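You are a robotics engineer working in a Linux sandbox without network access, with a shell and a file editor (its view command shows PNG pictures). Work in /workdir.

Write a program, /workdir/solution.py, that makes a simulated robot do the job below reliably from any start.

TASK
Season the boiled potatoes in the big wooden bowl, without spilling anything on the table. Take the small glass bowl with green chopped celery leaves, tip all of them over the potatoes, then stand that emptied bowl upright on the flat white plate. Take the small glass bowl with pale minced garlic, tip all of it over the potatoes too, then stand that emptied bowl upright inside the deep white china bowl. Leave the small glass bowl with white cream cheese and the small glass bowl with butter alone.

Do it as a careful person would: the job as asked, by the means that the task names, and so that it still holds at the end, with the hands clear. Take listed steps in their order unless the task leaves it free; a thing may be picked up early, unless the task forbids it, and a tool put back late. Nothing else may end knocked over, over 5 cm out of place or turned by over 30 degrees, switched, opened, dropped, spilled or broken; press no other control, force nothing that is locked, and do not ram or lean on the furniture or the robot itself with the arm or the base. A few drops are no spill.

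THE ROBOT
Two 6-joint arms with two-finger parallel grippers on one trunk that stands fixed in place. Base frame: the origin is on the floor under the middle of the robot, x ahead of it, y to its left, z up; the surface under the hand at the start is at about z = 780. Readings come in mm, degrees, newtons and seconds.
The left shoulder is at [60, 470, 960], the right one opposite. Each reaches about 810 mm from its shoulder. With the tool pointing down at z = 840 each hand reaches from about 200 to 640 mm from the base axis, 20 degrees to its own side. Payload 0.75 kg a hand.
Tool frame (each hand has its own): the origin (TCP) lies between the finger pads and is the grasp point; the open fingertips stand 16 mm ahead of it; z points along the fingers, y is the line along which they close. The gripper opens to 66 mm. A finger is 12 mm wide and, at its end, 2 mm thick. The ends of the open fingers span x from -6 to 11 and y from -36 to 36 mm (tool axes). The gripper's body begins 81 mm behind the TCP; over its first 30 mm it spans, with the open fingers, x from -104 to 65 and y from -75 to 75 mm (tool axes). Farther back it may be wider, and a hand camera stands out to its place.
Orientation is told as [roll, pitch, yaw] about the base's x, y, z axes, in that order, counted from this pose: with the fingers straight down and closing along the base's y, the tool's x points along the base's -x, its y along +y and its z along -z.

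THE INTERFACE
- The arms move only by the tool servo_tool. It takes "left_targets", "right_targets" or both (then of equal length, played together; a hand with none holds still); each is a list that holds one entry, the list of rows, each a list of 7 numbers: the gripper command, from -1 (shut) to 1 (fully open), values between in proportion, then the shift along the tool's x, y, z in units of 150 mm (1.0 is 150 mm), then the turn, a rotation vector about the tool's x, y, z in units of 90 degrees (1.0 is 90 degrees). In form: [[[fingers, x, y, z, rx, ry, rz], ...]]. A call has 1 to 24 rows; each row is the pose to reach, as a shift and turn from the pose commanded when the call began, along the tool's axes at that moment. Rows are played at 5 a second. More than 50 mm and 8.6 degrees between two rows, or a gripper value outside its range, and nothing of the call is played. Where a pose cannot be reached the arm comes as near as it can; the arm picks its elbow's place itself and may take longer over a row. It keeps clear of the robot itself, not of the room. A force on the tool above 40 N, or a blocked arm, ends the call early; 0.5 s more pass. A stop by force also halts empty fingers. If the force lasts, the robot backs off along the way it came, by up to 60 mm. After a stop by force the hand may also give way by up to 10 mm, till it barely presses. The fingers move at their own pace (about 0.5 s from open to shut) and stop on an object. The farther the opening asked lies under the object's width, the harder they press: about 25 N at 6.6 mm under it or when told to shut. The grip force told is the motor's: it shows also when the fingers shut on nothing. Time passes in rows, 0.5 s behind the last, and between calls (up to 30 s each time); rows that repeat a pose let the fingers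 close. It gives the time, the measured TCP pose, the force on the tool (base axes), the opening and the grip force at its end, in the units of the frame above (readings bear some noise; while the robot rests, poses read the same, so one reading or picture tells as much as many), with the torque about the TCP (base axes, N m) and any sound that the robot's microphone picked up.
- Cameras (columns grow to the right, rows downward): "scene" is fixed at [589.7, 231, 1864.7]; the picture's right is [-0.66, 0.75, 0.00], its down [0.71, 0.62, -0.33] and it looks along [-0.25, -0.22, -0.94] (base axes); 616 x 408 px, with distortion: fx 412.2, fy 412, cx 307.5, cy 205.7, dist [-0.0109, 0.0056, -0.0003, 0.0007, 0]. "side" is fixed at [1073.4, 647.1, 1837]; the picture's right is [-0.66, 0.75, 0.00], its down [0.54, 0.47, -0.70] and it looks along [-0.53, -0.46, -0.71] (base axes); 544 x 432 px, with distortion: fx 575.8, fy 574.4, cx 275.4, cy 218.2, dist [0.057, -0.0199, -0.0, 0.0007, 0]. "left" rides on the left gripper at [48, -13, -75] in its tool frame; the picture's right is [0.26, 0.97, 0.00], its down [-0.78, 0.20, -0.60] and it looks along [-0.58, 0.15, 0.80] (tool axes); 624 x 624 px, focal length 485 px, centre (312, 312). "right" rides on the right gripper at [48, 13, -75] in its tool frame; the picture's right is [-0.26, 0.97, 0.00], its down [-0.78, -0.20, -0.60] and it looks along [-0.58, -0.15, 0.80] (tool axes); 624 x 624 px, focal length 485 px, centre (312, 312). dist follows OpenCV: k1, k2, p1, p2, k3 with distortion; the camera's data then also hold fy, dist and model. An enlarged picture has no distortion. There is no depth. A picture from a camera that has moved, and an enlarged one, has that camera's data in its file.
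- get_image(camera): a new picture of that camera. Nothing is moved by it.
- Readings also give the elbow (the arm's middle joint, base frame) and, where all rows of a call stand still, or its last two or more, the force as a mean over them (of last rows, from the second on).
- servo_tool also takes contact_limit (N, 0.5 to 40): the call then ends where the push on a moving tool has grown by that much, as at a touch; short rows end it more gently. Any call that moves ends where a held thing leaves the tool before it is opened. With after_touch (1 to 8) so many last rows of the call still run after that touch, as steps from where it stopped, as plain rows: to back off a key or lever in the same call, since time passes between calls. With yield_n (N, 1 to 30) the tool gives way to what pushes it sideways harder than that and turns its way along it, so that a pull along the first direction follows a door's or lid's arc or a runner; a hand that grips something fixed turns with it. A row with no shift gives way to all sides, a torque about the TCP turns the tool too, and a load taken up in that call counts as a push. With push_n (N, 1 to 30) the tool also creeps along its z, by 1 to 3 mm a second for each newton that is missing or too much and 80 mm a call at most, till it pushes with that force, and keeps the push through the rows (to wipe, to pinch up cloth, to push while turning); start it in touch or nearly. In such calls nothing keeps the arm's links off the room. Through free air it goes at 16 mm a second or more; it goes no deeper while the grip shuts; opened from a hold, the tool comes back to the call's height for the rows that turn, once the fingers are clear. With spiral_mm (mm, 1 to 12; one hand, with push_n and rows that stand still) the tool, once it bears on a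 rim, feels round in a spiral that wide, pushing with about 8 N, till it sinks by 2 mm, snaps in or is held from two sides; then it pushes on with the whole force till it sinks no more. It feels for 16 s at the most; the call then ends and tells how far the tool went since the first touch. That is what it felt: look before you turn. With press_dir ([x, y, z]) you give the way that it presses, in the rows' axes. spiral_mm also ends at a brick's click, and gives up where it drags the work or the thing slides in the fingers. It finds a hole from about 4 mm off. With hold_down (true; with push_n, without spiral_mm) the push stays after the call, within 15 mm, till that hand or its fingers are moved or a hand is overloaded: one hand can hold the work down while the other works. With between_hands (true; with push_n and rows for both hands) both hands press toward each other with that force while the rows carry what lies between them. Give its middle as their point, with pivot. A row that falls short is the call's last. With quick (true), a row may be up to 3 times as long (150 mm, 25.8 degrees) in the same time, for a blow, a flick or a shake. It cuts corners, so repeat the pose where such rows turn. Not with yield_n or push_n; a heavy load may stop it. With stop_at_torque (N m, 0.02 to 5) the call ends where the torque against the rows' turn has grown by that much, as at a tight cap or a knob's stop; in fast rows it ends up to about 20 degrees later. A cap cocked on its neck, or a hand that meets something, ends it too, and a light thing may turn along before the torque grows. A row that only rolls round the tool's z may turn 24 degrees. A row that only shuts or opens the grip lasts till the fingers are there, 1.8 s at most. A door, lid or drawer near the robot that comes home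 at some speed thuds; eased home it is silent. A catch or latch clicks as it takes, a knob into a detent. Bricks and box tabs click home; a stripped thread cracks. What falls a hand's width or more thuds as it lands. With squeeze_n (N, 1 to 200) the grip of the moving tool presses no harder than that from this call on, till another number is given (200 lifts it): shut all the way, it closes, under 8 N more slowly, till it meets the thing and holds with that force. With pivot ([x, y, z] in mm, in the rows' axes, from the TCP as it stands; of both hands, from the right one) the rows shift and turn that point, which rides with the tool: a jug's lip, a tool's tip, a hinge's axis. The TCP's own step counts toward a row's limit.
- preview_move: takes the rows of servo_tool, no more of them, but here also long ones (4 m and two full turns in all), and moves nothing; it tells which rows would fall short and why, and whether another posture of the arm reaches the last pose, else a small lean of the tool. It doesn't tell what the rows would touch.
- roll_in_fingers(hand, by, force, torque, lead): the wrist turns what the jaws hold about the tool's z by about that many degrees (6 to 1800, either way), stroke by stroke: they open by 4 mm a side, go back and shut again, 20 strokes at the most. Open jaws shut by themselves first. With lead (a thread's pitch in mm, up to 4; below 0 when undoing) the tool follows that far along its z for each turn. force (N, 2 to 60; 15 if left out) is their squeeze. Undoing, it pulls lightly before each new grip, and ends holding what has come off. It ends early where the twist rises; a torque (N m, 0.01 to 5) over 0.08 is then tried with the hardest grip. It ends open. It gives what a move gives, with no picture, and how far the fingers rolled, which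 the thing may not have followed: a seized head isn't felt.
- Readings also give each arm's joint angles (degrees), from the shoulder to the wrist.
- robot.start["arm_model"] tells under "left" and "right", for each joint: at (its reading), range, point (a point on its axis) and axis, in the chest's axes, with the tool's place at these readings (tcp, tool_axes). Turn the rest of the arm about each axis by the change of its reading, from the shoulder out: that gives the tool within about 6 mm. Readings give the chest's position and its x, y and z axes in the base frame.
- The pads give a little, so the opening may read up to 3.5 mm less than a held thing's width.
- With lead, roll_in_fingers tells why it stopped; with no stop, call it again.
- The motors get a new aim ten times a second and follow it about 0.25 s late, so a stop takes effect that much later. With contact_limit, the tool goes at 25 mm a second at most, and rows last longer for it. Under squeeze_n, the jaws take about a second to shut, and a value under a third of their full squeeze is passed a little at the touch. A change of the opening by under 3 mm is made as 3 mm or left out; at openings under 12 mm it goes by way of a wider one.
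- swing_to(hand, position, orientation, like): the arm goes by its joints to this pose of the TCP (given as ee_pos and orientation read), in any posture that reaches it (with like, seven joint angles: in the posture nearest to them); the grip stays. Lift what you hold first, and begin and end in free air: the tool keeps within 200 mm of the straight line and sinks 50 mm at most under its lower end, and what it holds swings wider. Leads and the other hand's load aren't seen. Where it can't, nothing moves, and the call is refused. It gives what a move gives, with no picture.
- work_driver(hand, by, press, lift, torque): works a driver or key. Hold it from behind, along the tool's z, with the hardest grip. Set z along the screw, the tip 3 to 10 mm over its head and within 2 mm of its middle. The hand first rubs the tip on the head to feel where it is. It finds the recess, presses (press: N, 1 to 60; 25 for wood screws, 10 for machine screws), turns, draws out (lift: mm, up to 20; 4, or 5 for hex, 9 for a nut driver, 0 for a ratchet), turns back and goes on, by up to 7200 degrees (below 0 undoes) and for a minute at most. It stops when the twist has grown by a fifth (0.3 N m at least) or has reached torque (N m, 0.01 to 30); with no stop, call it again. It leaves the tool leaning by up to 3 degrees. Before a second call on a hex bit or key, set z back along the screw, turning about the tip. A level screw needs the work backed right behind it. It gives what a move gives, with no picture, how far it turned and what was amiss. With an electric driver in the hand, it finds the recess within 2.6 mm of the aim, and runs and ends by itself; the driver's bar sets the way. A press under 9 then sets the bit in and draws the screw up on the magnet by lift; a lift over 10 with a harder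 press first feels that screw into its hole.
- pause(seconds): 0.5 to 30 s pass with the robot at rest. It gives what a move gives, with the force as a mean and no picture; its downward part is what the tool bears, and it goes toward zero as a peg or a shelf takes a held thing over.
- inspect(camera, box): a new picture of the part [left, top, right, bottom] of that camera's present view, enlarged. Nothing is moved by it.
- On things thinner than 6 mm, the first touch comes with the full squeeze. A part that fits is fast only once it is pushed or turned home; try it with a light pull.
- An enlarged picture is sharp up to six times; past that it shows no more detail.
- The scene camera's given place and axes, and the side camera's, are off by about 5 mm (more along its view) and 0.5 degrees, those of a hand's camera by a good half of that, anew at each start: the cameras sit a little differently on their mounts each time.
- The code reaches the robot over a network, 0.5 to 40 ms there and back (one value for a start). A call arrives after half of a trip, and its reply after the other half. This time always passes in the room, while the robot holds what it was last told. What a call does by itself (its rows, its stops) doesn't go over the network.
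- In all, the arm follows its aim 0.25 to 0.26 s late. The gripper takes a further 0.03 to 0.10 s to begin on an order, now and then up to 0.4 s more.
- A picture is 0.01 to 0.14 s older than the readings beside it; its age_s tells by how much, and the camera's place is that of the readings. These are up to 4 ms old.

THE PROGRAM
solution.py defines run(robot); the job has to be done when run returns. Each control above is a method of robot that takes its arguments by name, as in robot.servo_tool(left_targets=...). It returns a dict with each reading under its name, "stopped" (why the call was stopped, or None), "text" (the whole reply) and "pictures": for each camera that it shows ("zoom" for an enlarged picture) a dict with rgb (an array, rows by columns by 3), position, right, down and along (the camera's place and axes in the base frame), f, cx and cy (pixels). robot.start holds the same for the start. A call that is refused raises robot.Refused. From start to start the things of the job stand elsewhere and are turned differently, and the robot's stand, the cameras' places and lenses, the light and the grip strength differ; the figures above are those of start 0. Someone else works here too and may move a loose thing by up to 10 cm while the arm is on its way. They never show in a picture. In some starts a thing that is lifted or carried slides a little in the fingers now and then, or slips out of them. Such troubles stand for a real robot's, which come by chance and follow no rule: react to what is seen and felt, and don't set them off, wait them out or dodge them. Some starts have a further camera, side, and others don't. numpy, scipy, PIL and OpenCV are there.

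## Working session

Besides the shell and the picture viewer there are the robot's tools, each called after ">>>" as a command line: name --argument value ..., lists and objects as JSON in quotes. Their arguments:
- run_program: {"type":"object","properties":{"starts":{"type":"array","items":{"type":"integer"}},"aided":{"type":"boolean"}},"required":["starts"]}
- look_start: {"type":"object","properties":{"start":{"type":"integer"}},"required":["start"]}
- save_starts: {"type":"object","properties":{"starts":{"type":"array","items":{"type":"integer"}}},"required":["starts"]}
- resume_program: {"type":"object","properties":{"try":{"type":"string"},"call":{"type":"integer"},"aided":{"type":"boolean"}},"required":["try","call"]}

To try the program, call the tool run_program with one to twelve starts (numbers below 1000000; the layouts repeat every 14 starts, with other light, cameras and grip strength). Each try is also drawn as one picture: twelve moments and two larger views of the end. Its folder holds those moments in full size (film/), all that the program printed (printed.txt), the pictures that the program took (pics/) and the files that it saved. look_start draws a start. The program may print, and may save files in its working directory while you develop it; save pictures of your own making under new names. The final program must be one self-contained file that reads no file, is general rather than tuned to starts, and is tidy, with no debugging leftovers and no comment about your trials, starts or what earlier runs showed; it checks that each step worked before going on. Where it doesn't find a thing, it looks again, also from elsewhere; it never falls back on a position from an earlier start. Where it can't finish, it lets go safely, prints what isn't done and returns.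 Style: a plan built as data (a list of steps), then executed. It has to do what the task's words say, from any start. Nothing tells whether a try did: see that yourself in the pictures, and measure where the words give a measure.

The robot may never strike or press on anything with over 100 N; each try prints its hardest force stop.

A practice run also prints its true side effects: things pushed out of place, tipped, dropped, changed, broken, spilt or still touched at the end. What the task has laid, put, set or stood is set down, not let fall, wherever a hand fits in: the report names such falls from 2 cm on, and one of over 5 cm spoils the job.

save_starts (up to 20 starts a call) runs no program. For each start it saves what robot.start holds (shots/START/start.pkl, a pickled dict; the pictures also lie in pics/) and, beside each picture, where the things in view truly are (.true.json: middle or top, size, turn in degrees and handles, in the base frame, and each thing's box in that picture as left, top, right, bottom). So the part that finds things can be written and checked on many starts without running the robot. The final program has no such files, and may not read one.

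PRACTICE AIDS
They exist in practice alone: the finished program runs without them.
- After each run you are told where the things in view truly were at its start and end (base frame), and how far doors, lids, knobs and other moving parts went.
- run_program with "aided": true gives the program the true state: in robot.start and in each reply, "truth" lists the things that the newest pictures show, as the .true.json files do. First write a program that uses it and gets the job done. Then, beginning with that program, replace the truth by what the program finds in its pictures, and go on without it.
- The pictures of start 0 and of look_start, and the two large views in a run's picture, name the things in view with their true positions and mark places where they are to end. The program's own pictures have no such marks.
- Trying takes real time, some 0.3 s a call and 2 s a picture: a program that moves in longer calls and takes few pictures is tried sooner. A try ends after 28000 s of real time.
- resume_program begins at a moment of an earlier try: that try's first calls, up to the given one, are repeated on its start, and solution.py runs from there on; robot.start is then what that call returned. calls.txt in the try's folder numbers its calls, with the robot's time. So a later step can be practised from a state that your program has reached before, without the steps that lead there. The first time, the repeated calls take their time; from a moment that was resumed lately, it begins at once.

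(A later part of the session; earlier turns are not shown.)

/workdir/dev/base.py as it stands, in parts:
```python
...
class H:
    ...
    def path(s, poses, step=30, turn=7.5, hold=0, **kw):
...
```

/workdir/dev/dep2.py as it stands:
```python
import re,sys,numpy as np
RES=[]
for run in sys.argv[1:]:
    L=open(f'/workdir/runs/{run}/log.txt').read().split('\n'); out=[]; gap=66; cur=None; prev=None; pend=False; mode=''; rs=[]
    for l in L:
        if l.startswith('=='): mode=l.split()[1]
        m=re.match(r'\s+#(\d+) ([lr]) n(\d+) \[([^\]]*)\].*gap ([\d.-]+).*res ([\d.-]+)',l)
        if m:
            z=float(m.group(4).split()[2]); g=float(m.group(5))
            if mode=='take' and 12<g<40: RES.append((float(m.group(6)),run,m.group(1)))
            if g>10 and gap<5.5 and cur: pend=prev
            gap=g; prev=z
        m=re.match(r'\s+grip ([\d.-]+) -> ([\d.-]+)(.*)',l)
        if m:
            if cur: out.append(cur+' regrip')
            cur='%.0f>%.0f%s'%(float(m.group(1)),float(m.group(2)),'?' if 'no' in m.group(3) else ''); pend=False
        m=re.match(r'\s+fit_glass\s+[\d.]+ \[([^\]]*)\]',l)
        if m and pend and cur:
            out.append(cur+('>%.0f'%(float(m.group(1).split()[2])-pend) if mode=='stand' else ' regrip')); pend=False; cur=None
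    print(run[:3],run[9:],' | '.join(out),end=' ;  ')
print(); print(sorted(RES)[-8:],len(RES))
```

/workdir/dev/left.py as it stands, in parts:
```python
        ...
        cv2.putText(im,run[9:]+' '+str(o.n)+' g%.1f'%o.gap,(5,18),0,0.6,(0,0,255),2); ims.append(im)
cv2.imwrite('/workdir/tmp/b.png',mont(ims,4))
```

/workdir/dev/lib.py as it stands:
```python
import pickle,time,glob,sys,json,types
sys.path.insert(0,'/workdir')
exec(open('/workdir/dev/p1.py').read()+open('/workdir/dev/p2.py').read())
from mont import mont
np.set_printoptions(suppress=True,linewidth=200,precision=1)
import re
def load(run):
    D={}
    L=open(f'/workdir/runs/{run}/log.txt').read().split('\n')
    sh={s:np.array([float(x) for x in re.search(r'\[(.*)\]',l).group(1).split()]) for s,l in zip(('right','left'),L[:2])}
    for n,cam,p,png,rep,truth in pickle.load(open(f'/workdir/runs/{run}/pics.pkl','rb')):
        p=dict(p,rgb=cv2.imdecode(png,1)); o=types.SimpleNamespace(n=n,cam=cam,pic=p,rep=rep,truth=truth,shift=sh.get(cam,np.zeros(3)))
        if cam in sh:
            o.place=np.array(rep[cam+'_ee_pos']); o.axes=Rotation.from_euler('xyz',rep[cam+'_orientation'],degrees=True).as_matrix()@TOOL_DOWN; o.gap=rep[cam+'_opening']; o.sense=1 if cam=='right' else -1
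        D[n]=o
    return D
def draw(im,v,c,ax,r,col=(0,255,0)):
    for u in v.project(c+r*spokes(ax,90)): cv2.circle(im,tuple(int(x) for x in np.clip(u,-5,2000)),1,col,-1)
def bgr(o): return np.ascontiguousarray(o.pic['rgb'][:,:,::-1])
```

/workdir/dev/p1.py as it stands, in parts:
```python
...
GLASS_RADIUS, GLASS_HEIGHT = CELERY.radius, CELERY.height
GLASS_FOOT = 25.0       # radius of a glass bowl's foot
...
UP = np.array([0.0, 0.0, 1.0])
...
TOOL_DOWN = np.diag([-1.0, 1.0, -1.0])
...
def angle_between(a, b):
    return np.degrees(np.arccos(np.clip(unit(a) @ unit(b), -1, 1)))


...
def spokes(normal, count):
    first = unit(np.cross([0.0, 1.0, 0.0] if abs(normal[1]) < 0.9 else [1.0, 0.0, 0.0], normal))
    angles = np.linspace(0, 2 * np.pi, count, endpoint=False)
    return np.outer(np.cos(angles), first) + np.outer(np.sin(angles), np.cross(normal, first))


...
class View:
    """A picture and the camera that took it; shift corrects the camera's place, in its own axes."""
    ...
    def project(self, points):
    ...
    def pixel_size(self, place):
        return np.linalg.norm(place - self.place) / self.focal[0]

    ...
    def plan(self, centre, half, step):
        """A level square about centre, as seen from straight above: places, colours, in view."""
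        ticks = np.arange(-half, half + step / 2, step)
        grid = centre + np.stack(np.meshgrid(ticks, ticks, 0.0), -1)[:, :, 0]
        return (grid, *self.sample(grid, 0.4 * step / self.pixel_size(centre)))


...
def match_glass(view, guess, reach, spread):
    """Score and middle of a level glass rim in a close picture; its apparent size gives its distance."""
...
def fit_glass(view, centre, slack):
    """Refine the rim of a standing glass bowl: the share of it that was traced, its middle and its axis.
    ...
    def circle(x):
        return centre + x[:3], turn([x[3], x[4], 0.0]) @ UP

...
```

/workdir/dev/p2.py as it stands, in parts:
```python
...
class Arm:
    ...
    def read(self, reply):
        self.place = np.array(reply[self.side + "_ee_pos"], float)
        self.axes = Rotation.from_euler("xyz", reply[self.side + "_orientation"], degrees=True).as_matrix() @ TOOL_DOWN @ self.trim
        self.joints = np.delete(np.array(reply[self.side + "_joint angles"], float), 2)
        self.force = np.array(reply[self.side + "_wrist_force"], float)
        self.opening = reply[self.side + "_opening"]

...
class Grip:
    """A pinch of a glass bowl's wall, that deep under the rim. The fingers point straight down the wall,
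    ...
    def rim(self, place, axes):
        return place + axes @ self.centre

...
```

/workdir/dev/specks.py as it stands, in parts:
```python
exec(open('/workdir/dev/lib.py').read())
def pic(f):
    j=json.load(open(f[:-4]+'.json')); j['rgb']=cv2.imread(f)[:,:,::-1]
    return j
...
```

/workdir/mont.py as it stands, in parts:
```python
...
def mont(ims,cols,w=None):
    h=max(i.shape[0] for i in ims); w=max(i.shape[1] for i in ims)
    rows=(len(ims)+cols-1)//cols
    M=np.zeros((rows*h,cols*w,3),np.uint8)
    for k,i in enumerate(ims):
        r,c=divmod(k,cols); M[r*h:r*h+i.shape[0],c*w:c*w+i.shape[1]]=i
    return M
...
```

>>> run_program --starts '[60,88,70,75,77,82]' --aided true

```text
start 60: the program ran to its end; ended at 238 s after 139 calls; force stops 0; side effects: none; picture: runs/066_start60/film.png
truly, at the start (base frame, mm): small glass bowl middle [500.0, -230.0, 801.0], turned -90.0 degrees; wooden bowl middle [480.0, 0.0, 822.0], turned -90.0 degrees; side plate middle [345.0, -240.0, 790.0], turned -90.0 degrees; small glass bowl middle [477.0, 334.0, 801.0], turned -55.0 degrees; serving dish middle [307.0, 306.0, 814.0], turned 73.0 degrees; serving spoon middle [384.0, -4.0, 845.0], turned -134.0 degrees; potato piece middle [431.0, -3.0, 815.0], turned -97.0 degrees; potato piece middle [437.0, -60.0, 800.0], turned -90.0 degrees; potato piece middle [407.0, 11.0, 798.0], turned -89.0 degrees; potato piece middle [422.0, -20.0, 798.0], turned -93.0 degrees; potato piece middle [470.0, 45.0, 814.0], turned -86.0 degrees; potato piece middle [459.0, -40.0, 814.0], turned -89.0 degrees; potato piece middle [421.0, 25.0, 795.0], turned -89.0 degrees; potato piece middle [454.0, -75.0, 801.0], turned -92.0 degrees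; potato piece middle [444.0, -38.0, 794.0], turned -98.0 degrees; potato piece middle [481.0, -61.0, 814.0], turned -83.0 degrees
truly, at the end (base frame, mm): small glass bowl middle [355.0, -246.0, 807.0], turned -57.0 degrees; wooden bowl middle [480.0, 0.0, 822.0], turned -90.0 degrees; side plate middle [345.0, -240.0, 790.0], turned -90.0 degrees; small glass bowl middle [284.0, 307.0, 809.0], turned -8.0 degrees; serving dish middle [285.0, 304.0, 814.0], turned 64.0 degrees; teaspoon middle [570.0, 700.0, 787.0], turned -78.0 degrees; dish cloth middle [551.0, -701.0, 769.0], its own corners [[384.0, -573.0, 769.0], [421.0, -858.0, 769.0], [709.0, -825.0, 769.0], [671.0, -540.0, 770.0]], 100% lying open
Trouble: something is left in the garlic bowl.
Both bowls are emptied over the potatoes and stand in their places.

start 88: the program ran to its end; ended at 241 s after 144 calls; force stops 0; side effects: none; picture: runs/066_start88/film.png
truly, at the start (base frame, mm): small glass bowl middle [500.0, -230.0, 801.0], turned -90.0 degrees; wooden bowl middle [480.0, 0.0, 822.0], turned -90.0 degrees; side plate middle [345.0, -240.0, 790.0], turned -90.0 degrees; small glass bowl middle [477.0, 334.0, 801.0], turned -55.0 degrees; serving dish middle [307.0, 306.0, 814.0], turned 73.0 degrees; serving spoon middle [384.0, -4.0, 845.0], turned -134.0 degrees; potato piece middle [431.0, -2.0, 815.0], turned -97.0 degrees; potato piece middle [437.0, -59.0, 800.0], turned -90.0 degrees; potato piece middle [407.0, 11.0, 798.0], turned -89.0 degrees; potato piece middle [423.0, -19.0, 798.0], turned -93.0 degrees; potato piece middle [459.0, -40.0, 814.0], turned -89.0 degrees; potato piece middle [454.0, -75.0, 801.0], turned -92.0 degrees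; potato piece middle [444.0, -38.0, 794.0], turned -98.0 degrees; potato piece middle [481.0, -61.0, 814.0], turned -83.0 degrees; potato piece middle [432.0, 5.0, 796.0], turned -92.0 degrees; potato piece middle [463.0, 0.0, 811.0], turned -85.0 degrees
truly, at the end (base frame, mm): small glass bowl middle [350.0, -255.0, 807.0], turned -58.0 degrees; wooden bowl middle [480.0, 0.0, 822.0], turned -90.0 degrees; side plate middle [345.0, -240.0, 790.0], turned -90.0 degrees; small glass bowl middle [288.0, 298.0, 809.0], turned -10.0 degrees; serving dish middle [287.0, 298.0, 814.0], turned 65.0 degrees; teaspoon middle [570.0, 700.0, 787.0], turned -78.0 degrees; dish cloth middle [551.0, -701.0, 769.0], its own corners [[384.0, -573.0, 769.0], [421.0, -857.0, 769.0], [709.0, -825.0, 769.0], [671.0, -540.0, 770.0]], 100% lying open
truly, parts that move: salt spout flap turns from 0 (shut) to 55 (open) degrees: -0 at the start, -0 to -0 on the way, -0 at the end
Trouble: something is left in the garlic bowl.
Both bowls are emptied over the potatoes and stand in their places.

start 70: the program ran to its end; ended at 239 s after 147 calls; force stops 0; side effects: none; picture: runs/066_start70/film.png
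truly, at the start (base frame, mm): small glass bowl middle [550.0, -230.0, 801.0], turned -90.0 degrees; wooden bowl middle [530.0, 0.0, 822.0], turned -90.0 degrees; side plate middle [388.0, -296.0, 790.0], turned 93.0 degrees; small glass bowl middle [541.0, 316.0, 801.0], turned -7.0 degrees; serving dish middle [371.0, 265.0, 814.0], turned 61.0 degrees; serving spoon middle [434.0, -4.0, 845.0], turned -134.0 degrees; potato piece middle [457.0, 11.0, 798.0], turned -89.0 degrees; potato piece middle [471.0, 25.0, 795.0], turned -89.0 degrees; potato piece middle [481.0, -2.0, 815.0], turned -97.0 degrees; potato piece middle [520.0, 45.0, 814.0], turned -86.0 degrees; potato piece middle [502.0, 24.0, 797.0], turned -91.0 degrees; potato piece middle [473.0, -19.0, 798.0], turned -93.0 degrees; potato piece middle [513.0, 0.0, 811.0], turned -85.0 degrees; potato piece middle [528.0, 42.0, 796.0], turned -89.0 degrees; potato piece middle [551.0, 69.0, 803.0], turned -92.0 degrees; potato piece middle [534.0, 22.0, 809.0], turned -97.0 degrees
truly, at the end (base frame, mm): small glass bowl middle [383.0, -284.0, 807.0], turned -63.0 degrees; wooden bowl middle [530.0, 0.0, 822.0], turned -90.0 degrees; side plate middle [388.0, -296.0, 790.0], turned 93.0 degrees; small glass bowl middle [380.0, 262.0, 809.0], turned -30.0 degrees; serving dish middle [372.0, 267.0, 814.0], turned 69.0 degrees; teaspoon middle [620.0, 700.0, 787.0], turned -78.0 degrees; dish cloth middle [601.0, -701.0, 769.0], its own corners [[434.0, -573.0, 769.0], [471.0, -857.0, 769.0], [759.0, -825.0, 769.0], [721.0, -540.0, 770.0]], 100% lying open
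truly, parts that move: kitchen scale tare button slides from 0 (shut) to 2 (open) mm: -0 at the start, -0 to -0 on the way, -0 at the end
Trouble: something is left in the garlic bowl.
Not done: get the last bits out of the garlic bowl.

start 75: the program ran to its end; ended at 226 s after 136 calls; force stops 0; side effects: none; picture: runs/066_start75/film.png
truly, at the start (base frame, mm): small glass bowl middle [500.0, -180.0, 801.0], turned -90.0 degrees; wooden bowl middle [480.0, 50.0, 822.0], turned -90.0 degrees; side plate middle [345.0, -190.0, 790.0], turned -90.0 degrees; small glass bowl middle [478.0, 346.0, 801.0], turned 94.0 degrees; serving dish middle [319.0, 395.0, 814.0], turned -16.0 degrees; serving spoon middle [384.0, 46.0, 845.0], turned -134.0 degrees; potato piece middle [431.0, 48.0, 815.0], turned -97.0 degrees; potato piece middle [437.0, -9.0, 800.0], turned -90.0 degrees; potato piece middle [423.0, 31.0, 798.0], turned -93.0 degrees; potato piece middle [407.0, 61.0, 798.0], turned -89.0 degrees; potato piece middle [459.0, 10.0, 814.0], turned -89.0 degrees; potato piece middle [454.0, -25.0, 801.0], turned -92.0 degrees; potato piece middle [444.0, 12.0, 794.0], turned -98.0 degrees; potato piece middle [481.0, -11.0, 814.0], turned -83.0 degrees; potato piece middle [432.0, 55.0, 796.0], turned -92.0 degrees; potato piece middle [463.0, 50.0, 811.0], turned -85.0 degrees
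truly, at the end (base frame, mm): small glass bowl middle [359.0, -199.0, 807.0], turned -50.0 degrees; wooden bowl middle [480.0, 50.0, 822.0], turned -90.0 degrees; side plate middle [345.0, -190.0, 790.0], turned -90.0 degrees; small glass bowl middle [327.0, 398.0, 809.0], turned 81.0 degrees; serving dish middle [319.0, 394.0, 814.0], turned -19.0 degrees; dish cloth middle [551.0, -651.0, 769.0], its own corners [[384.0, -523.0, 769.0], [421.0, -807.0, 769.0], [709.0, -775.0, 769.0], [671.0, -490.0, 770.0]], 100% lying open; teaspoon middle [570.0, 750.0, 787.0], turned -78.0 degrees; kitchen scale tare button middle [679.0, 685.0, 799.0], slid to -0.0 (shut 0.0, open 2.0)
truly, parts that move: kitchen scale tare button slides from 0 (shut) to 2 (open) mm: -0 at the start, -0 to -0 on the way, -0 at the end
Trouble: something is left in the garlic bowl.
Both bowls are emptied over the potatoes and stand in their places.

start 77: the program ran to its end; ended at 231 s after 145 calls; force stops 0; side effects: none; picture: runs/066_start77/film.png
truly, at the start (base frame, mm): small glass bowl middle [600.0, -230.0, 801.0], turned -90.0 degrees; wooden bowl middle [580.0, 0.0, 822.0], turned -90.0 degrees; side plate middle [445.0, -240.0, 790.0], turned -90.0 degrees; small glass bowl middle [588.0, 363.0, 801.0], turned -141.0 degrees; serving dish middle [407.0, 279.0, 814.0], turned -162.0 degrees; serving spoon middle [484.0, -4.0, 845.0], turned -134.0 degrees; potato piece middle [507.0, 11.0, 798.0], turned -89.0 degrees; potato piece middle [523.0, -19.0, 798.0], turned -93.0 degrees; potato piece middle [537.0, -59.0, 800.0], turned -90.0 degrees; potato piece middle [531.0, -2.0, 815.0], turned -97.0 degrees; potato piece middle [521.0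, 25.0, 795.0], turned -89.0 degrees; potato piece middle [559.0, -40.0, 814.0], turned -89.0 degrees; potato piece middle [554.0, -75.0, 801.0], turned -92.0 degrees; potato piece middle [570.0, 45.0, 814.0], turned -86.0 degrees; potato piece middle [544.0, -38.0, 794.0], turned -98.0 degrees; potato piece middle [548.0, -21.0, 794.0], turned -89.0 degrees
truly, at the end (base frame, mm): small glass bowl middle [432.0, -250.0, 807.0], turned -84.0 degrees; wooden bowl middle [580.0, 0.0, 822.0], turned -90.0 degrees; side plate middle [445.0, -240.0, 790.0], turned -90.0 degrees; small glass bowl middle [420.0, 284.0, 809.0], turned -177.0 degrees; serving dish middle [410.0, 285.0, 814.0], turned -161.0 degrees; teaspoon middle [670.0, 700.0, 787.0], turned -78.0 degrees; dish cloth middle [651.0, -701.0, 769.0], its own corners [[484.0, -573.0, 769.0], [521.0, -857.0, 769.0], [809.0, -825.0, 769.0], [771.0, -540.0, 770.0]], 100% lying open
truly, parts that move: kitchen scale tare button slides from 0 (shut) to 2 (open) mm: -0 at the start, -0 to -0 on the way, -0 at the end
Trouble: something is left in the garlic bowl.
Both bowls are emptied over the potatoes and stand in their places.

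start 82: the program ran to its end; ended at 238 s after 143 calls; force stops 0; side effects: none; picture: runs/066_start82/film.png
truly, at the start (base frame, mm): small glass bowl middle [550.0, -230.0, 801.0], turned -90.0 degrees; wooden bowl middle [530.0, 0.0, 822.0], turned -90.0 degrees; side plate middle [395.0, -240.0, 790.0], turned -90.0 degrees; small glass bowl middle [540.0, 230.0, 801.0], turned -90.0 degrees; serving dish middle [402.0, 280.0, 814.0], turned -88.0 degrees; serving spoon middle [434.0, -4.0, 845.0], turned -134.0 degrees; potato piece middle [457.0, 11.0, 798.0], turned -89.0 degrees; potato piece middle [481.0, -2.0, 815.0], turned -97.0 degrees; potato piece middle [471.0, 25.0, 795.0], turned -89.0 degrees; potato piece middle [520.0, 45.0, 814.0], turned -86.0 degrees; potato piece middle [502.0, 24.0, 797.0], turned -91.0 degrees; potato piece middle [473.0, -19.0, 798.0], turned -93.0 degrees; potato piece middle [513.0, 0.0, 811.0], turned -85.0 degrees; potato piece middle [551.0, 69.0, 803.0], turned -92.0 degrees; dish cloth middle [601.0, -701.0, 769.0], its own corners [[434.0, -573.0, 769.0], [471.0, -857.0, 769.0], [759.0, -825.0, 769.0], [721.0, -540.0, 770.0]], 100% lying open; potato piece middle [528.0, 42.0, 796.0], turned -89.0 degrees
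truly, at the end (base frame, mm): small glass bowl middle [396.0, -241.0, 807.0], turned -59.0 degrees; wooden bowl middle [530.0, 0.0, 822.0], turned -90.0 degrees; side plate middle [395.0, -240.0, 790.0], turned -90.0 degrees; small glass bowl middle [391.0, 298.0, 809.0], turned -67.0 degrees; serving dish middle [385.0, 296.0, 814.0], turned -86.0 degrees; teaspoon middle [620.0, 700.0, 787.0], turned -78.0 degrees; dish cloth middle [601.0, -701.0, 769.0], its own corners [[434.0, -573.0, 769.0], [471.0, -857.0, 769.0], [759.0, -825.0, 769.0], [721.0, -540.0, 770.0]], 100% lying open
truly, parts that move: kitchen scale tare button slides from 0 (shut) to 2 (open) mm: -0 at the start, -0 to -0 on the way, -0 at the end; salt spout flap turns from 0 (shut) to 55 (open) degrees: -0 at the start, -0 to -0 on the way, -0 at the end
Trouble: something is left in the garlic bowl.
Both bowls are emptied over the potatoes and stand in their places.
```

```bash
cd /workdir && R="066_start60 066_start88 066_start70 066_start75 066_start77 066_start82"; python3 dev/dep2.py $R; python3 dev/specks.py $R; python3 dev/aim.py $R; grep leftovers runs/066_start70/log.txt; python3 - <<'E'
exec(open('/workdir/dev/lib.py').read())
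D=load('066_start70'); S=[o for o in D.values() if o.cam=='left']
ims=[]
for o in S[-8:]:
    I=np.asarray(o.pic['rgb'])[0:460,100:600]
    im=(255*(I/255.)**0.8).astype(np.uint8)[:,:,::-1].copy(); im=cv2.resize(im,None,fx=0.8,fy=0.8,interpolation=cv2.INTER_AREA)
    cv2.putText(im,str(o.n)+' g%.1f'%o.gap,(5,18),0,0.6,(0,0,255),2); ims.append(im)
cv2.imwrite('/workdir/tmp/b.png',mont(ims,4))
E
```

```text
066 60 9>7>-1 | 8>8?>-5 ;  066 88 9>7>9 | 10>10?>6 ;  066 70 10>8>9 | 10>10>11 ;  066 75 9>5>5 | 10>10?>0 ;  066 77 9>5>6 | 10>4>7 ;  066 82 8>4>-0 | 10>10>10 ;  
[(6.3, '066_start88', '9'), (6.5, '066_start60', '10'), (6.6, '066_start60', '9'), (6.6, '066_start75', '9'), (6.7, '066_start75', '100'), (6.8, '066_start77', '108'), (6.9, '066_start60', '100'), (7.2, '066_start88', '105')] 72
066_start60 []
066_start88 []
066_start70 []
066_start75 []
066_start77 []
066_start82 []
plate 6 aim(ahead,inward) moved(ahead,inward) rel(ahead,inward) mean [ 4.6 -4.7  0.   0.   4.6 -4.7] sd [8.9 7.8 0.  0.  8.9 7.8]
servi 12 aim(ahead,inward) moved(ahead,inward) rel(ahead,inward) mean [ 3.4 -1.  -0.4 -4.9  3.8  3.8] sd [4.9 8.  2.2 5.  2.9 3.7]
[[  6.1   7.7   1.4  -0.4   4.7   8.2  27.9   0. ]
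 [  4.3   6.8   0.5  -0.9   3.9   7.7  27.9   0. ]
 [  1.6  -9.9  -1.5  -8.1   3.1  -1.8  93.2   4. ]
 [  2.8  -6.7  -0.3  -6.1   3.1  -0.6  96.7   4. ]
 [ -3.4  -6.4  -3.3  -7.4  -0.1   1.   95.7   4. ]
 [ -1.6 -10.3  -2.4 -12.4   0.7   2.1  97.7   4. ]
 [  4.6   9.6  -0.4   0.9   5.    8.7 113.4   5. ]
 [ -0.    7.6  -0.5  -1.3   0.5   8.9 113.5   5. ]
 [ 13.8  -3.5   4.4  -4.2   9.4   0.7  36.4   7. ]
 [  9.9   8.6   2.    2.4   7.9   6.2  32.3   7. ]
 [ -3.  -11.   -4.2 -14.4   1.2   3.4  36.9  12. ]
 [  5.4  -4.9  -0.7  -6.4   6.1   1.5  32.1  12. ]]
    shows_leftovers  False
    shows_leftovers  False
    shows_leftovers  True
```

View /workdir/tmp/b.png

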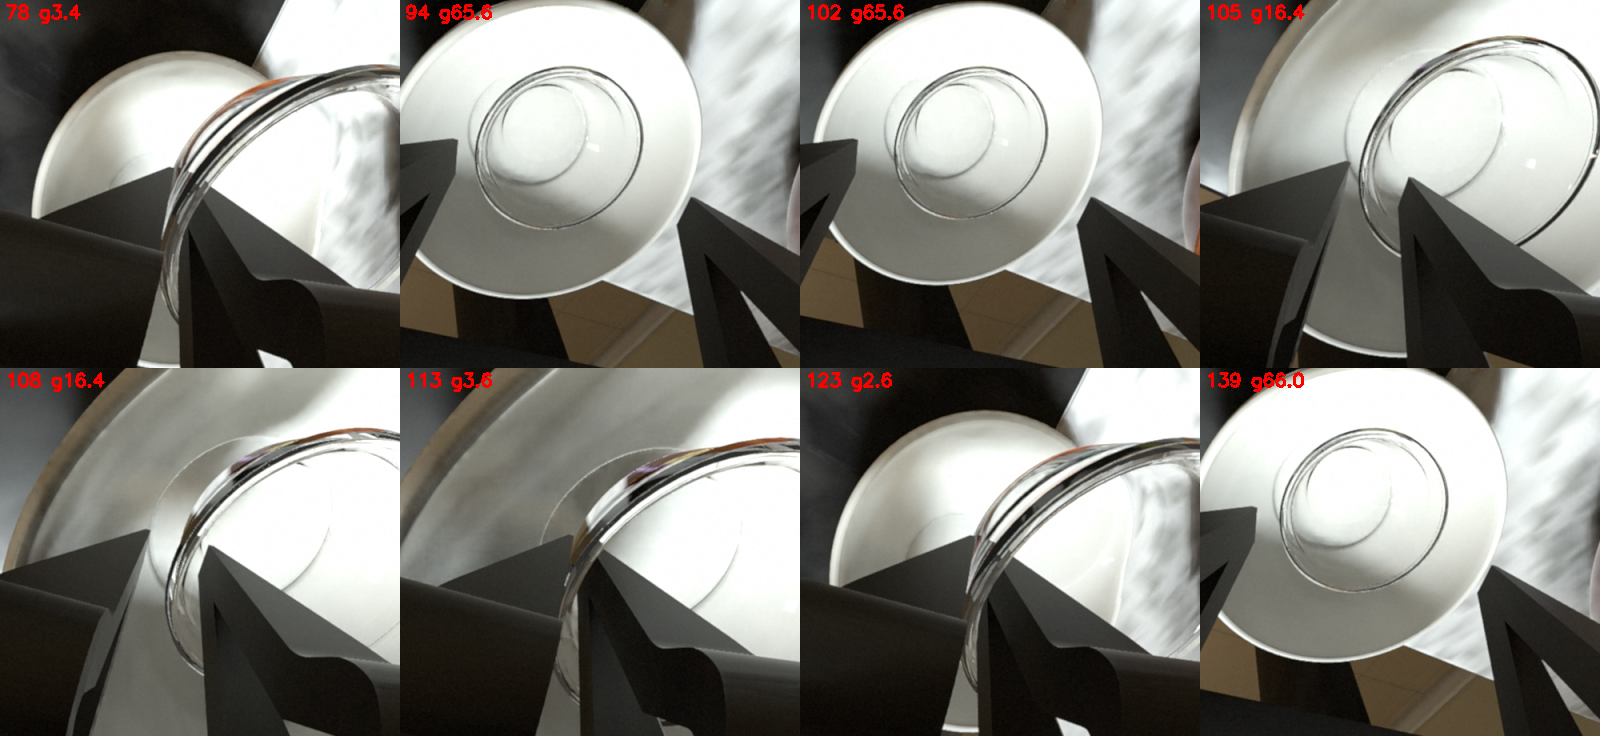

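```bash
cd /workdir && cat > dev/l2.py <<'E'
exec(open('/workdir/dev/lib.py').read())
import os
C=[]
for run in sorted(os.listdir('/workdir/runs')):
    if not re.match(r'0(1[6-9]|2\d|3[0-8]|6[2-9])_',run) or not os.path.exists(f'/workdir/runs/{run}/pics.pkl'): continue
    L=open(f'/workdir/runs/{run}/log.txt').read().split('\n')
    if not any('shows_leftovers' in l for l in L): continue
    try: D=load(run)
    except Exception: continue
    for i,l in enumerate(L):
        if l.startswith('== stand'): garlic='garlic' in l
        if 'shows_leftovers' in l and garlic:
            n=max(int(m.group(1)) for k in L[:i] for m in [re.match(r'\s+#(\d+) PIC',k)] if m); o=D[n]
            v=View(o.pic,o.shift)
            g=[np.array([float(x) for x in re.search(r'\[([^\]]*)\]',k).group(1).split()]) for k in L[:i] if 'fit_glass' in k][-1]
            sc,c=match_glass(v,g,25,0.12); rim=fit_glass(v,c,8.0)[1]
            grid,image,valid=v.plan(rim-GLASS_HEIGHT/2*UP,1.6*GLASS_RADIUS,0.5)
            outline=v.project(np.concatenate([rim+(GLASS_RADIUS+1)*spokes(UP,40),rim-GLASS_HEIGHT*UP+GLASS_FOOT*spokes(UP,40)]))
            inside=valid&(Delaunay(outline).find_simplex(v.project(grid))>=0)
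            C.append((run+'#%d'%n,'True' in l,image,inside))
pickle.dump(C,open('/workdir/tmp/left.pkl','wb')); print(len(C))
E
python3 dev/l2.py; cat > dev/l3.py <<'E'
exec(open('/workdir/dev/lib.py').read())
C=pickle.load(open('/workdir/tmp/left.pkl','rb'))
def old(image,inside):
    tint=np.log(cv2.GaussianBlur(image,(0,0),1.5)+4)
    red,green,blue=np.moveaxis(tint-np.median(tint[inside],0),-1,0)
    yellow=np.clip(64+250*(green-blue-np.maximum(red-green,0)),0,255).astype(np.uint8)
    return cv2.erode((yellow/250-cv2.medianBlur(yellow,41)/250),cv2.getStructuringElement(cv2.MORPH_ELLIPSE,(7,7)))*inside
R=sorted([(old(im,ins).max(),k) for k,(n,t,im,ins) in enumerate(C)])[::-1]
ims=[]
for s,k in R[:24]:
    n,t,im,ins=C[k]; sp=old(im,ins); y,x=np.unravel_index(sp.argmax(),sp.shape)
    I=np.ascontiguousarray(im.astype(np.uint8)[:,:,::-1]); cv2.circle(I,(int(x),int(y)),22,(255,0,255),1); cv2.putText(I,'%s %.3f'%(n.replace('_start','/'),s),(2,14),0,0.5,(0,0,255),1); ims.append(I[:250,20:260] if 0 else I)
cv2.imwrite('/workdir/tmp/b.png',mont(ims,6)); print([round(s,3) for s,k in R[:40]])
E
python3 dev/l3.py
```

```text
86
[np.float64(0.208), np.float64(0.192), np.float64(0.148), np.float64(0.144), np.float64(0.136), np.float64(0.116), np.float64(0.092), np.float64(0.092), np.float64(0.052), np.float64(0.04), np.float64(0.036), np.float64(0.032), np.float64(0.032), np.float64(0.028), np.float64(0.028), np.float64(0.028), np.float64(0.024), np.float64(0.024), np.float64(0.024), np.float64(0.024), np.float64(0.024), np.float64(0.024), np.float64(0.024), np.float64(0.02), np.float64(0.02), np.float64(0.02), np.float64(0.02), np.float64(0.02), np.float64(0.02), np.float64(0.02), np.float64(0.016), np.float64(0.016), np.float64(0.016), np.float64(0.016), np.float64(0.016), np.float64(0.016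), np.float64(0.016), np.float64(0.016), np.float64(0.016), np.float64(0.016)]
```

View /workdir/tmp/b.png

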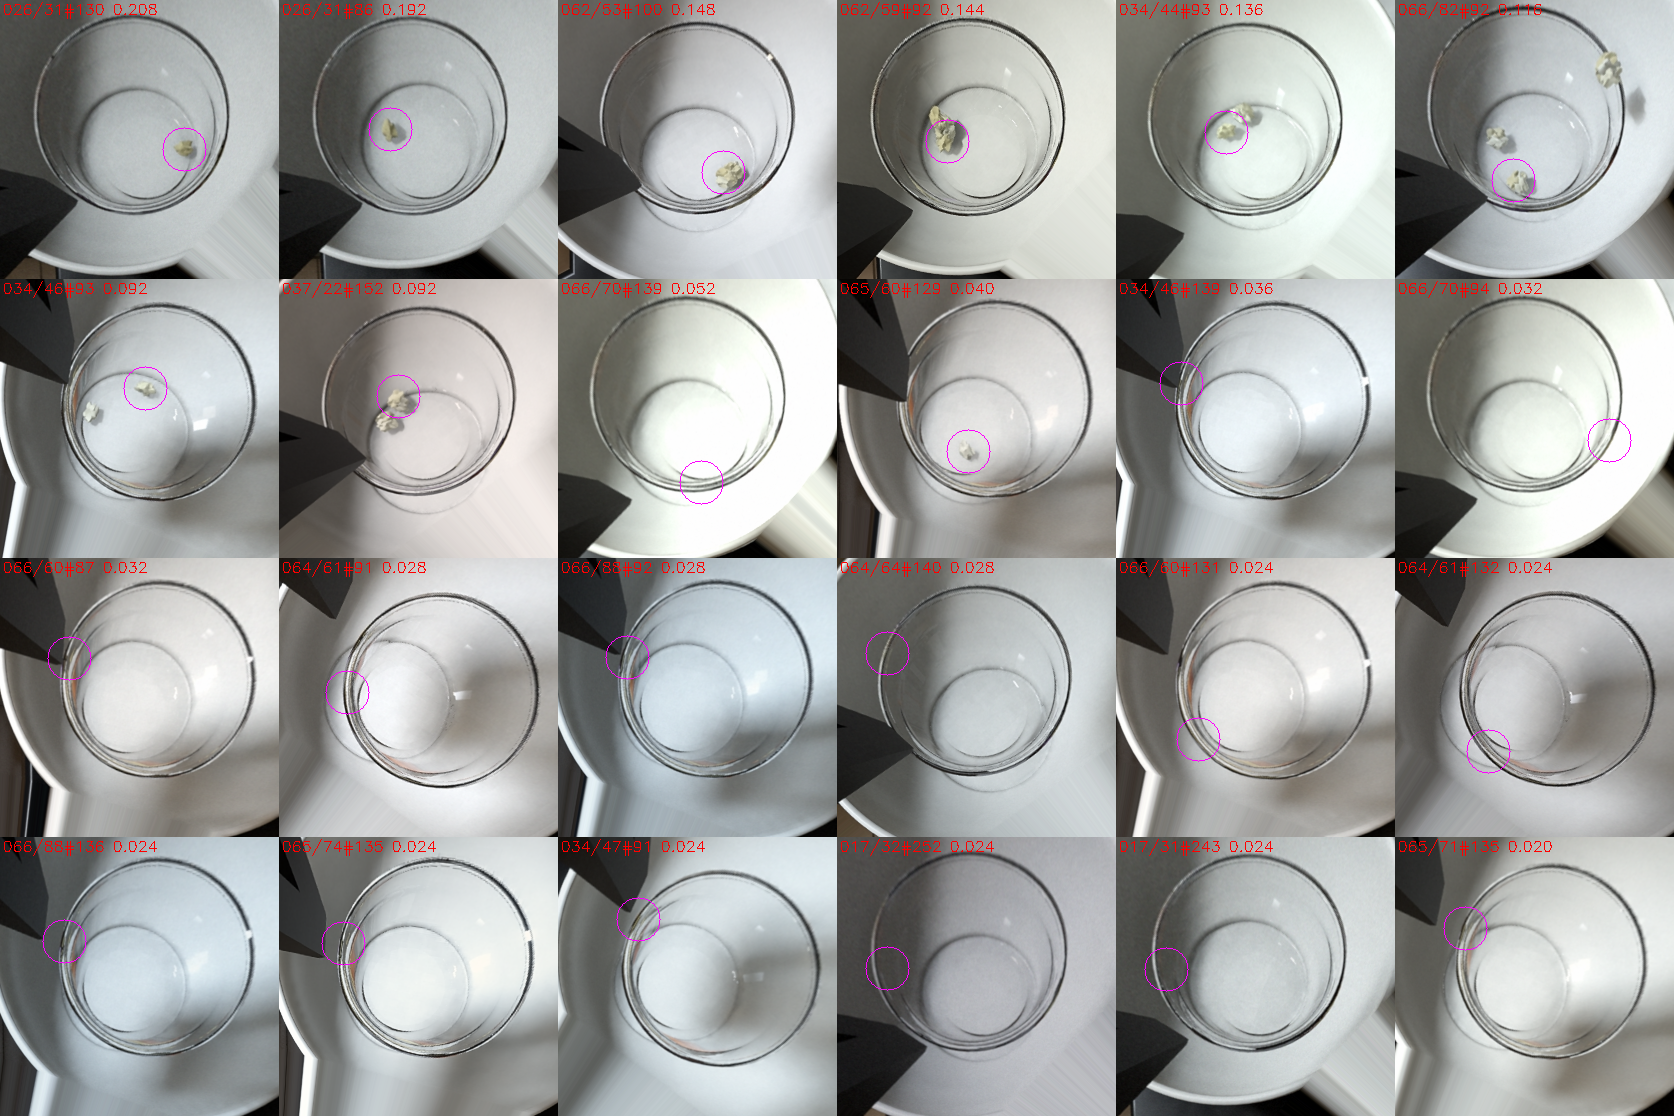

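```bash
cd /workdir && python3 - <<'E'
exec(open('/workdir/dev/lib.py').read())
ims=[]
for run,n0 in (('066_start82',92),('065_start60',129),('034_start44',93),('034_start46',93)):
    D=load(run); S=[o for o in D.values() if o.cam=='left']; k=[o.n for o in S].index(n0)
    for o in S[k-3:k+2]:
        I=np.asarray(o.pic['rgb'])[0:624,0:624]
        im=(255*(I/255.)**0.8).astype(np.uint8)[:,:,::-1].copy(); im=cv2.resize(im,None,fx=0.58,fy=0.58,interpolation=cv2.INTER_AREA)
        cv2.putText(im,run.replace('_start','/')+' '+str(o.n)+' g%.1f'%o.gap,(5,18),0,0.6,(0,0,255),2); ims.append(im)
cv2.imwrite('/workdir/tmp/b.png',mont(ims,5))
E
```

```text
(no output)
```

View /workdir/tmp/b.png

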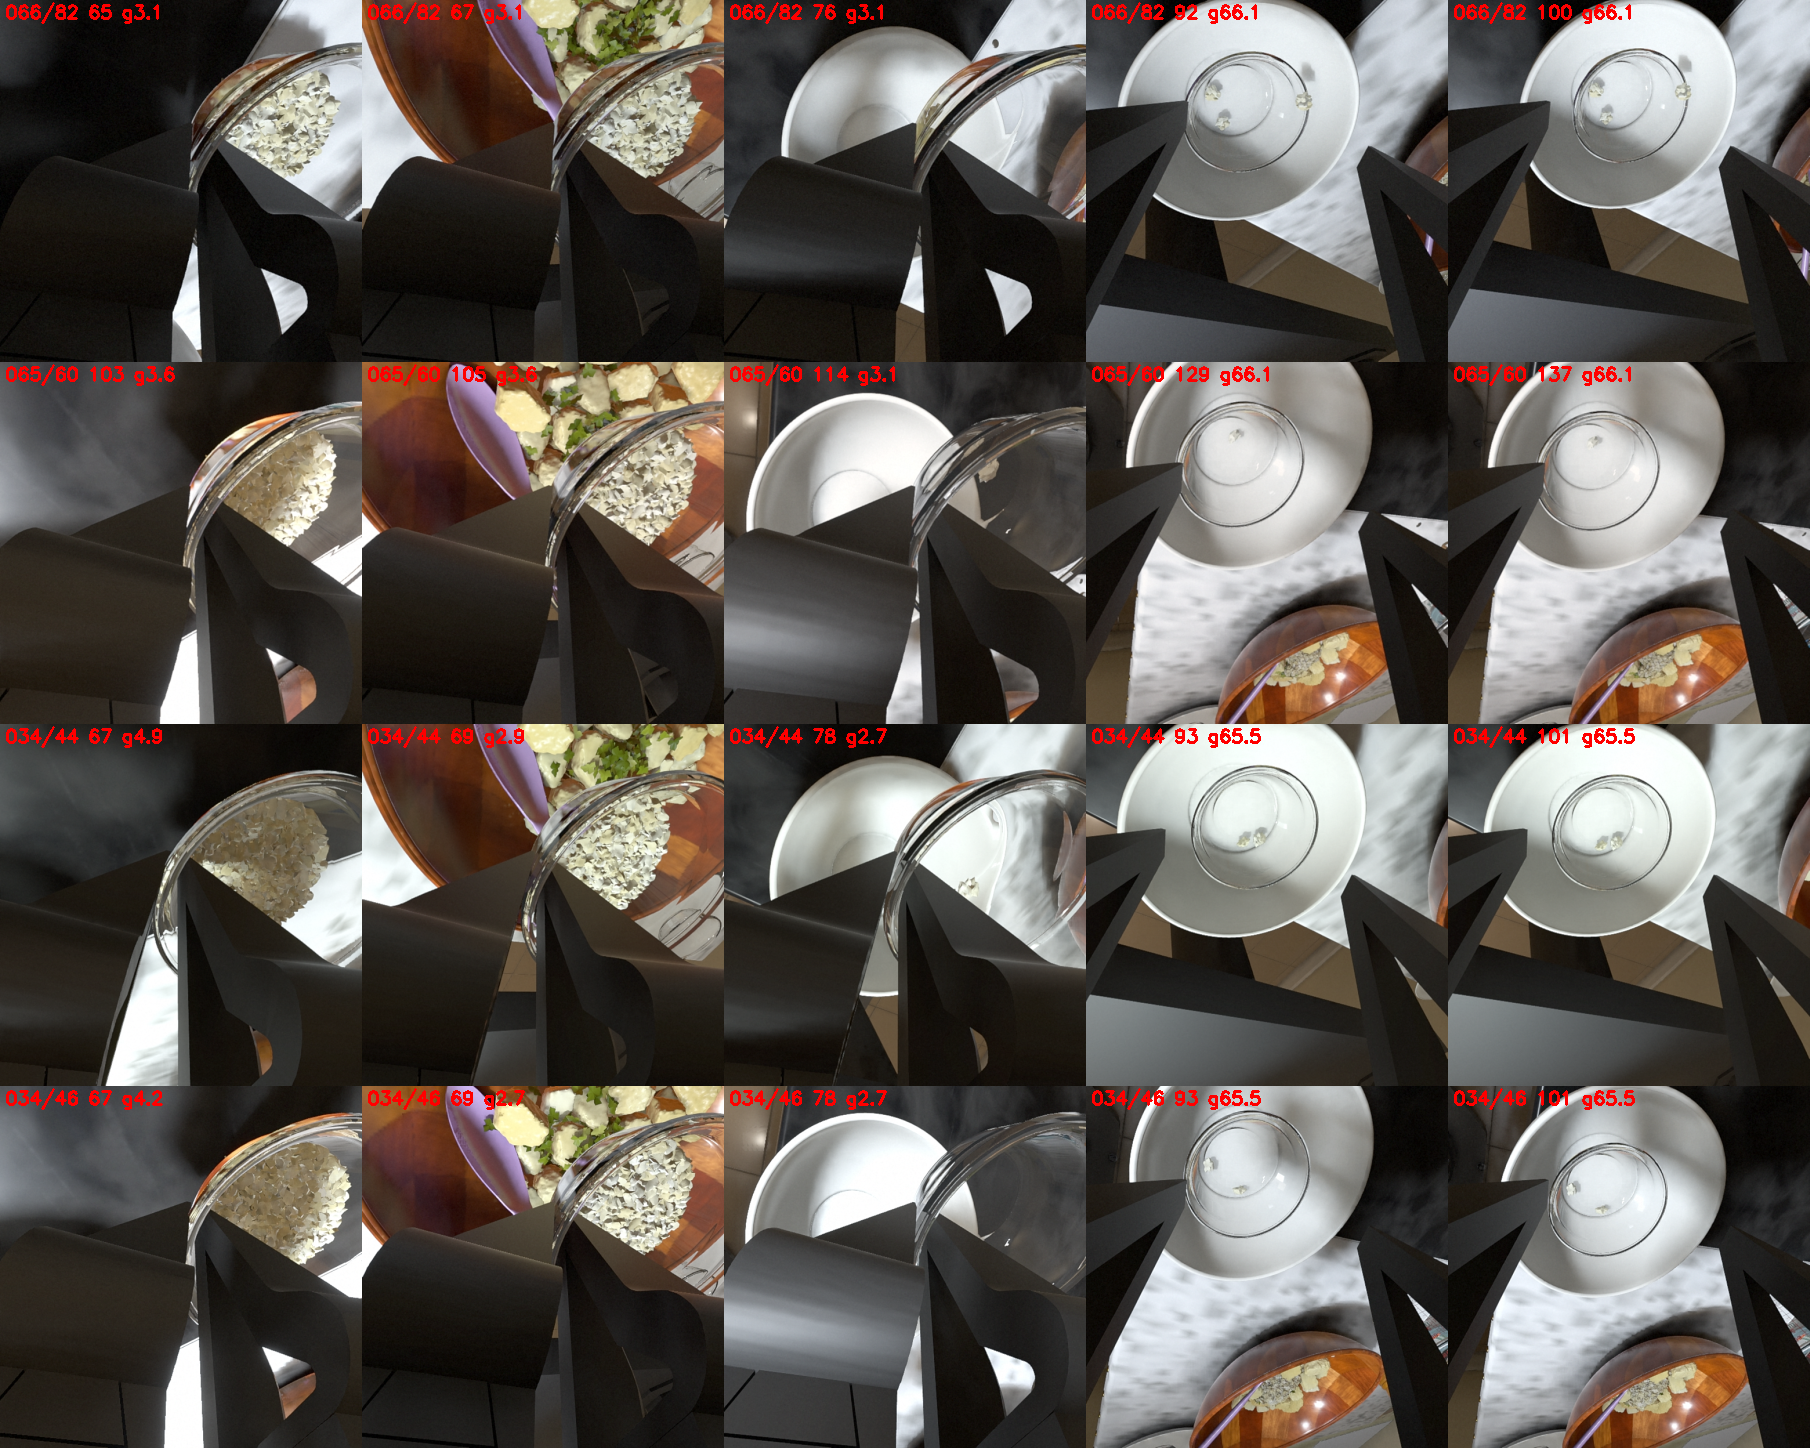

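```bash
cd /workdir
for r in 066_start82 065_start60 034_start44 034_start46 062_start53 062_start59; do echo $r $(grep -E '^  #[0-9]+ l n9 ' runs/$r/log.txt | sed 's/lag.*gap/gap/; s/res.*//' | awk '{printf "%s | ", $0}' | cut -c1-330); done; sed -n '68,78p' runs/066_start82/calls.txt | cut -c1-120; ls runs/066_start82/pics | grep -c side
cp solution.py tmp/sol_066.py
cat dev/p1.py dev/p2.py > solution.py; cat >> solution.py <<'E'

def run(robot):
    s=robot.start
    place=np.array(s['left_ee_pos']); axes=Rotation.from_euler('xyz',s['left_orientation'],degrees=True).as_matrix()@TOOL_DOWN
    g=Grip(-1); rim=g.rim(place,axes); print('tilt',angle_between(axes@g.axis,UP),rim, 'toolz',axes[:,2],'tooly',axes[:,1])
    robot.get_image(camera='left')
    for cam in ('scene','side'):
        try: v=View(robot.get_image(camera=cam)['pictures'][cam])
        except robot.Refused: continue
        c=v.project(rim); h=70/v.pixel_size(rim)
        robot.inspect(camera=cam,box=[int(x) for x in (*(c-h),*(c+h))])
E
```

```text
066_start82 #72 l n9 [ 521.6 40.3 1016.8] gap 3.1 q [ 32. 48. 83. 144. 80. -64.] | #117 l n9 [ 521.1 40.1 1016.3] gap 2.4 q [ 33. 49. 82. 145. 81. -64.] |
065_start60 #110 l n9 [ 477.9 47.3 1016.4] gap 3.4 q [ 34. 44. 92. 142. 86. -67.] |
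034_start44 #74 l n9 [ 519. 38. 1011.8] gap 2.7 q [ 32. 53. 77. 143. 86. -64.] | #119 l n9 [ 519.2 36.4 1010.5] gap 2.7 q [ 32. 53. 77. 143. 85. -64.] |
034_start46 #74 l n9 [ 469.5 41.4 1016. ] gap 2.7 q [ 35. 44. 93. 143. 87. -67.] | #119 l n9 [ 469.3 40.8 1017.1] gap 2.5 q [ 35. 46. 91. 145. 90. -67.] |
062_start53 #75 l n9 [ 564.3 83.3 1011.1] gap 2.6 q [ 26. 53. 76. 141. 84. -63.] |
062_start59 #74 l n9 [ 517.6 38.7 1014.6] gap 3.1 q [ 33. 50. 82. 144. 83. -64.] |
68 111.6 s get_image
69 117.1 s servo_tool
70 122.5 s servo_tool
71 124.1 s servo_tool
72 126.4 s servo_tool
73 131.8 s servo_tool
74 135.1 s servo_tool
75 138.4 s servo_tool
76 138.4 s get_image
77 140.1 s servo_tool
78 141.3 s servo_tool
2
```

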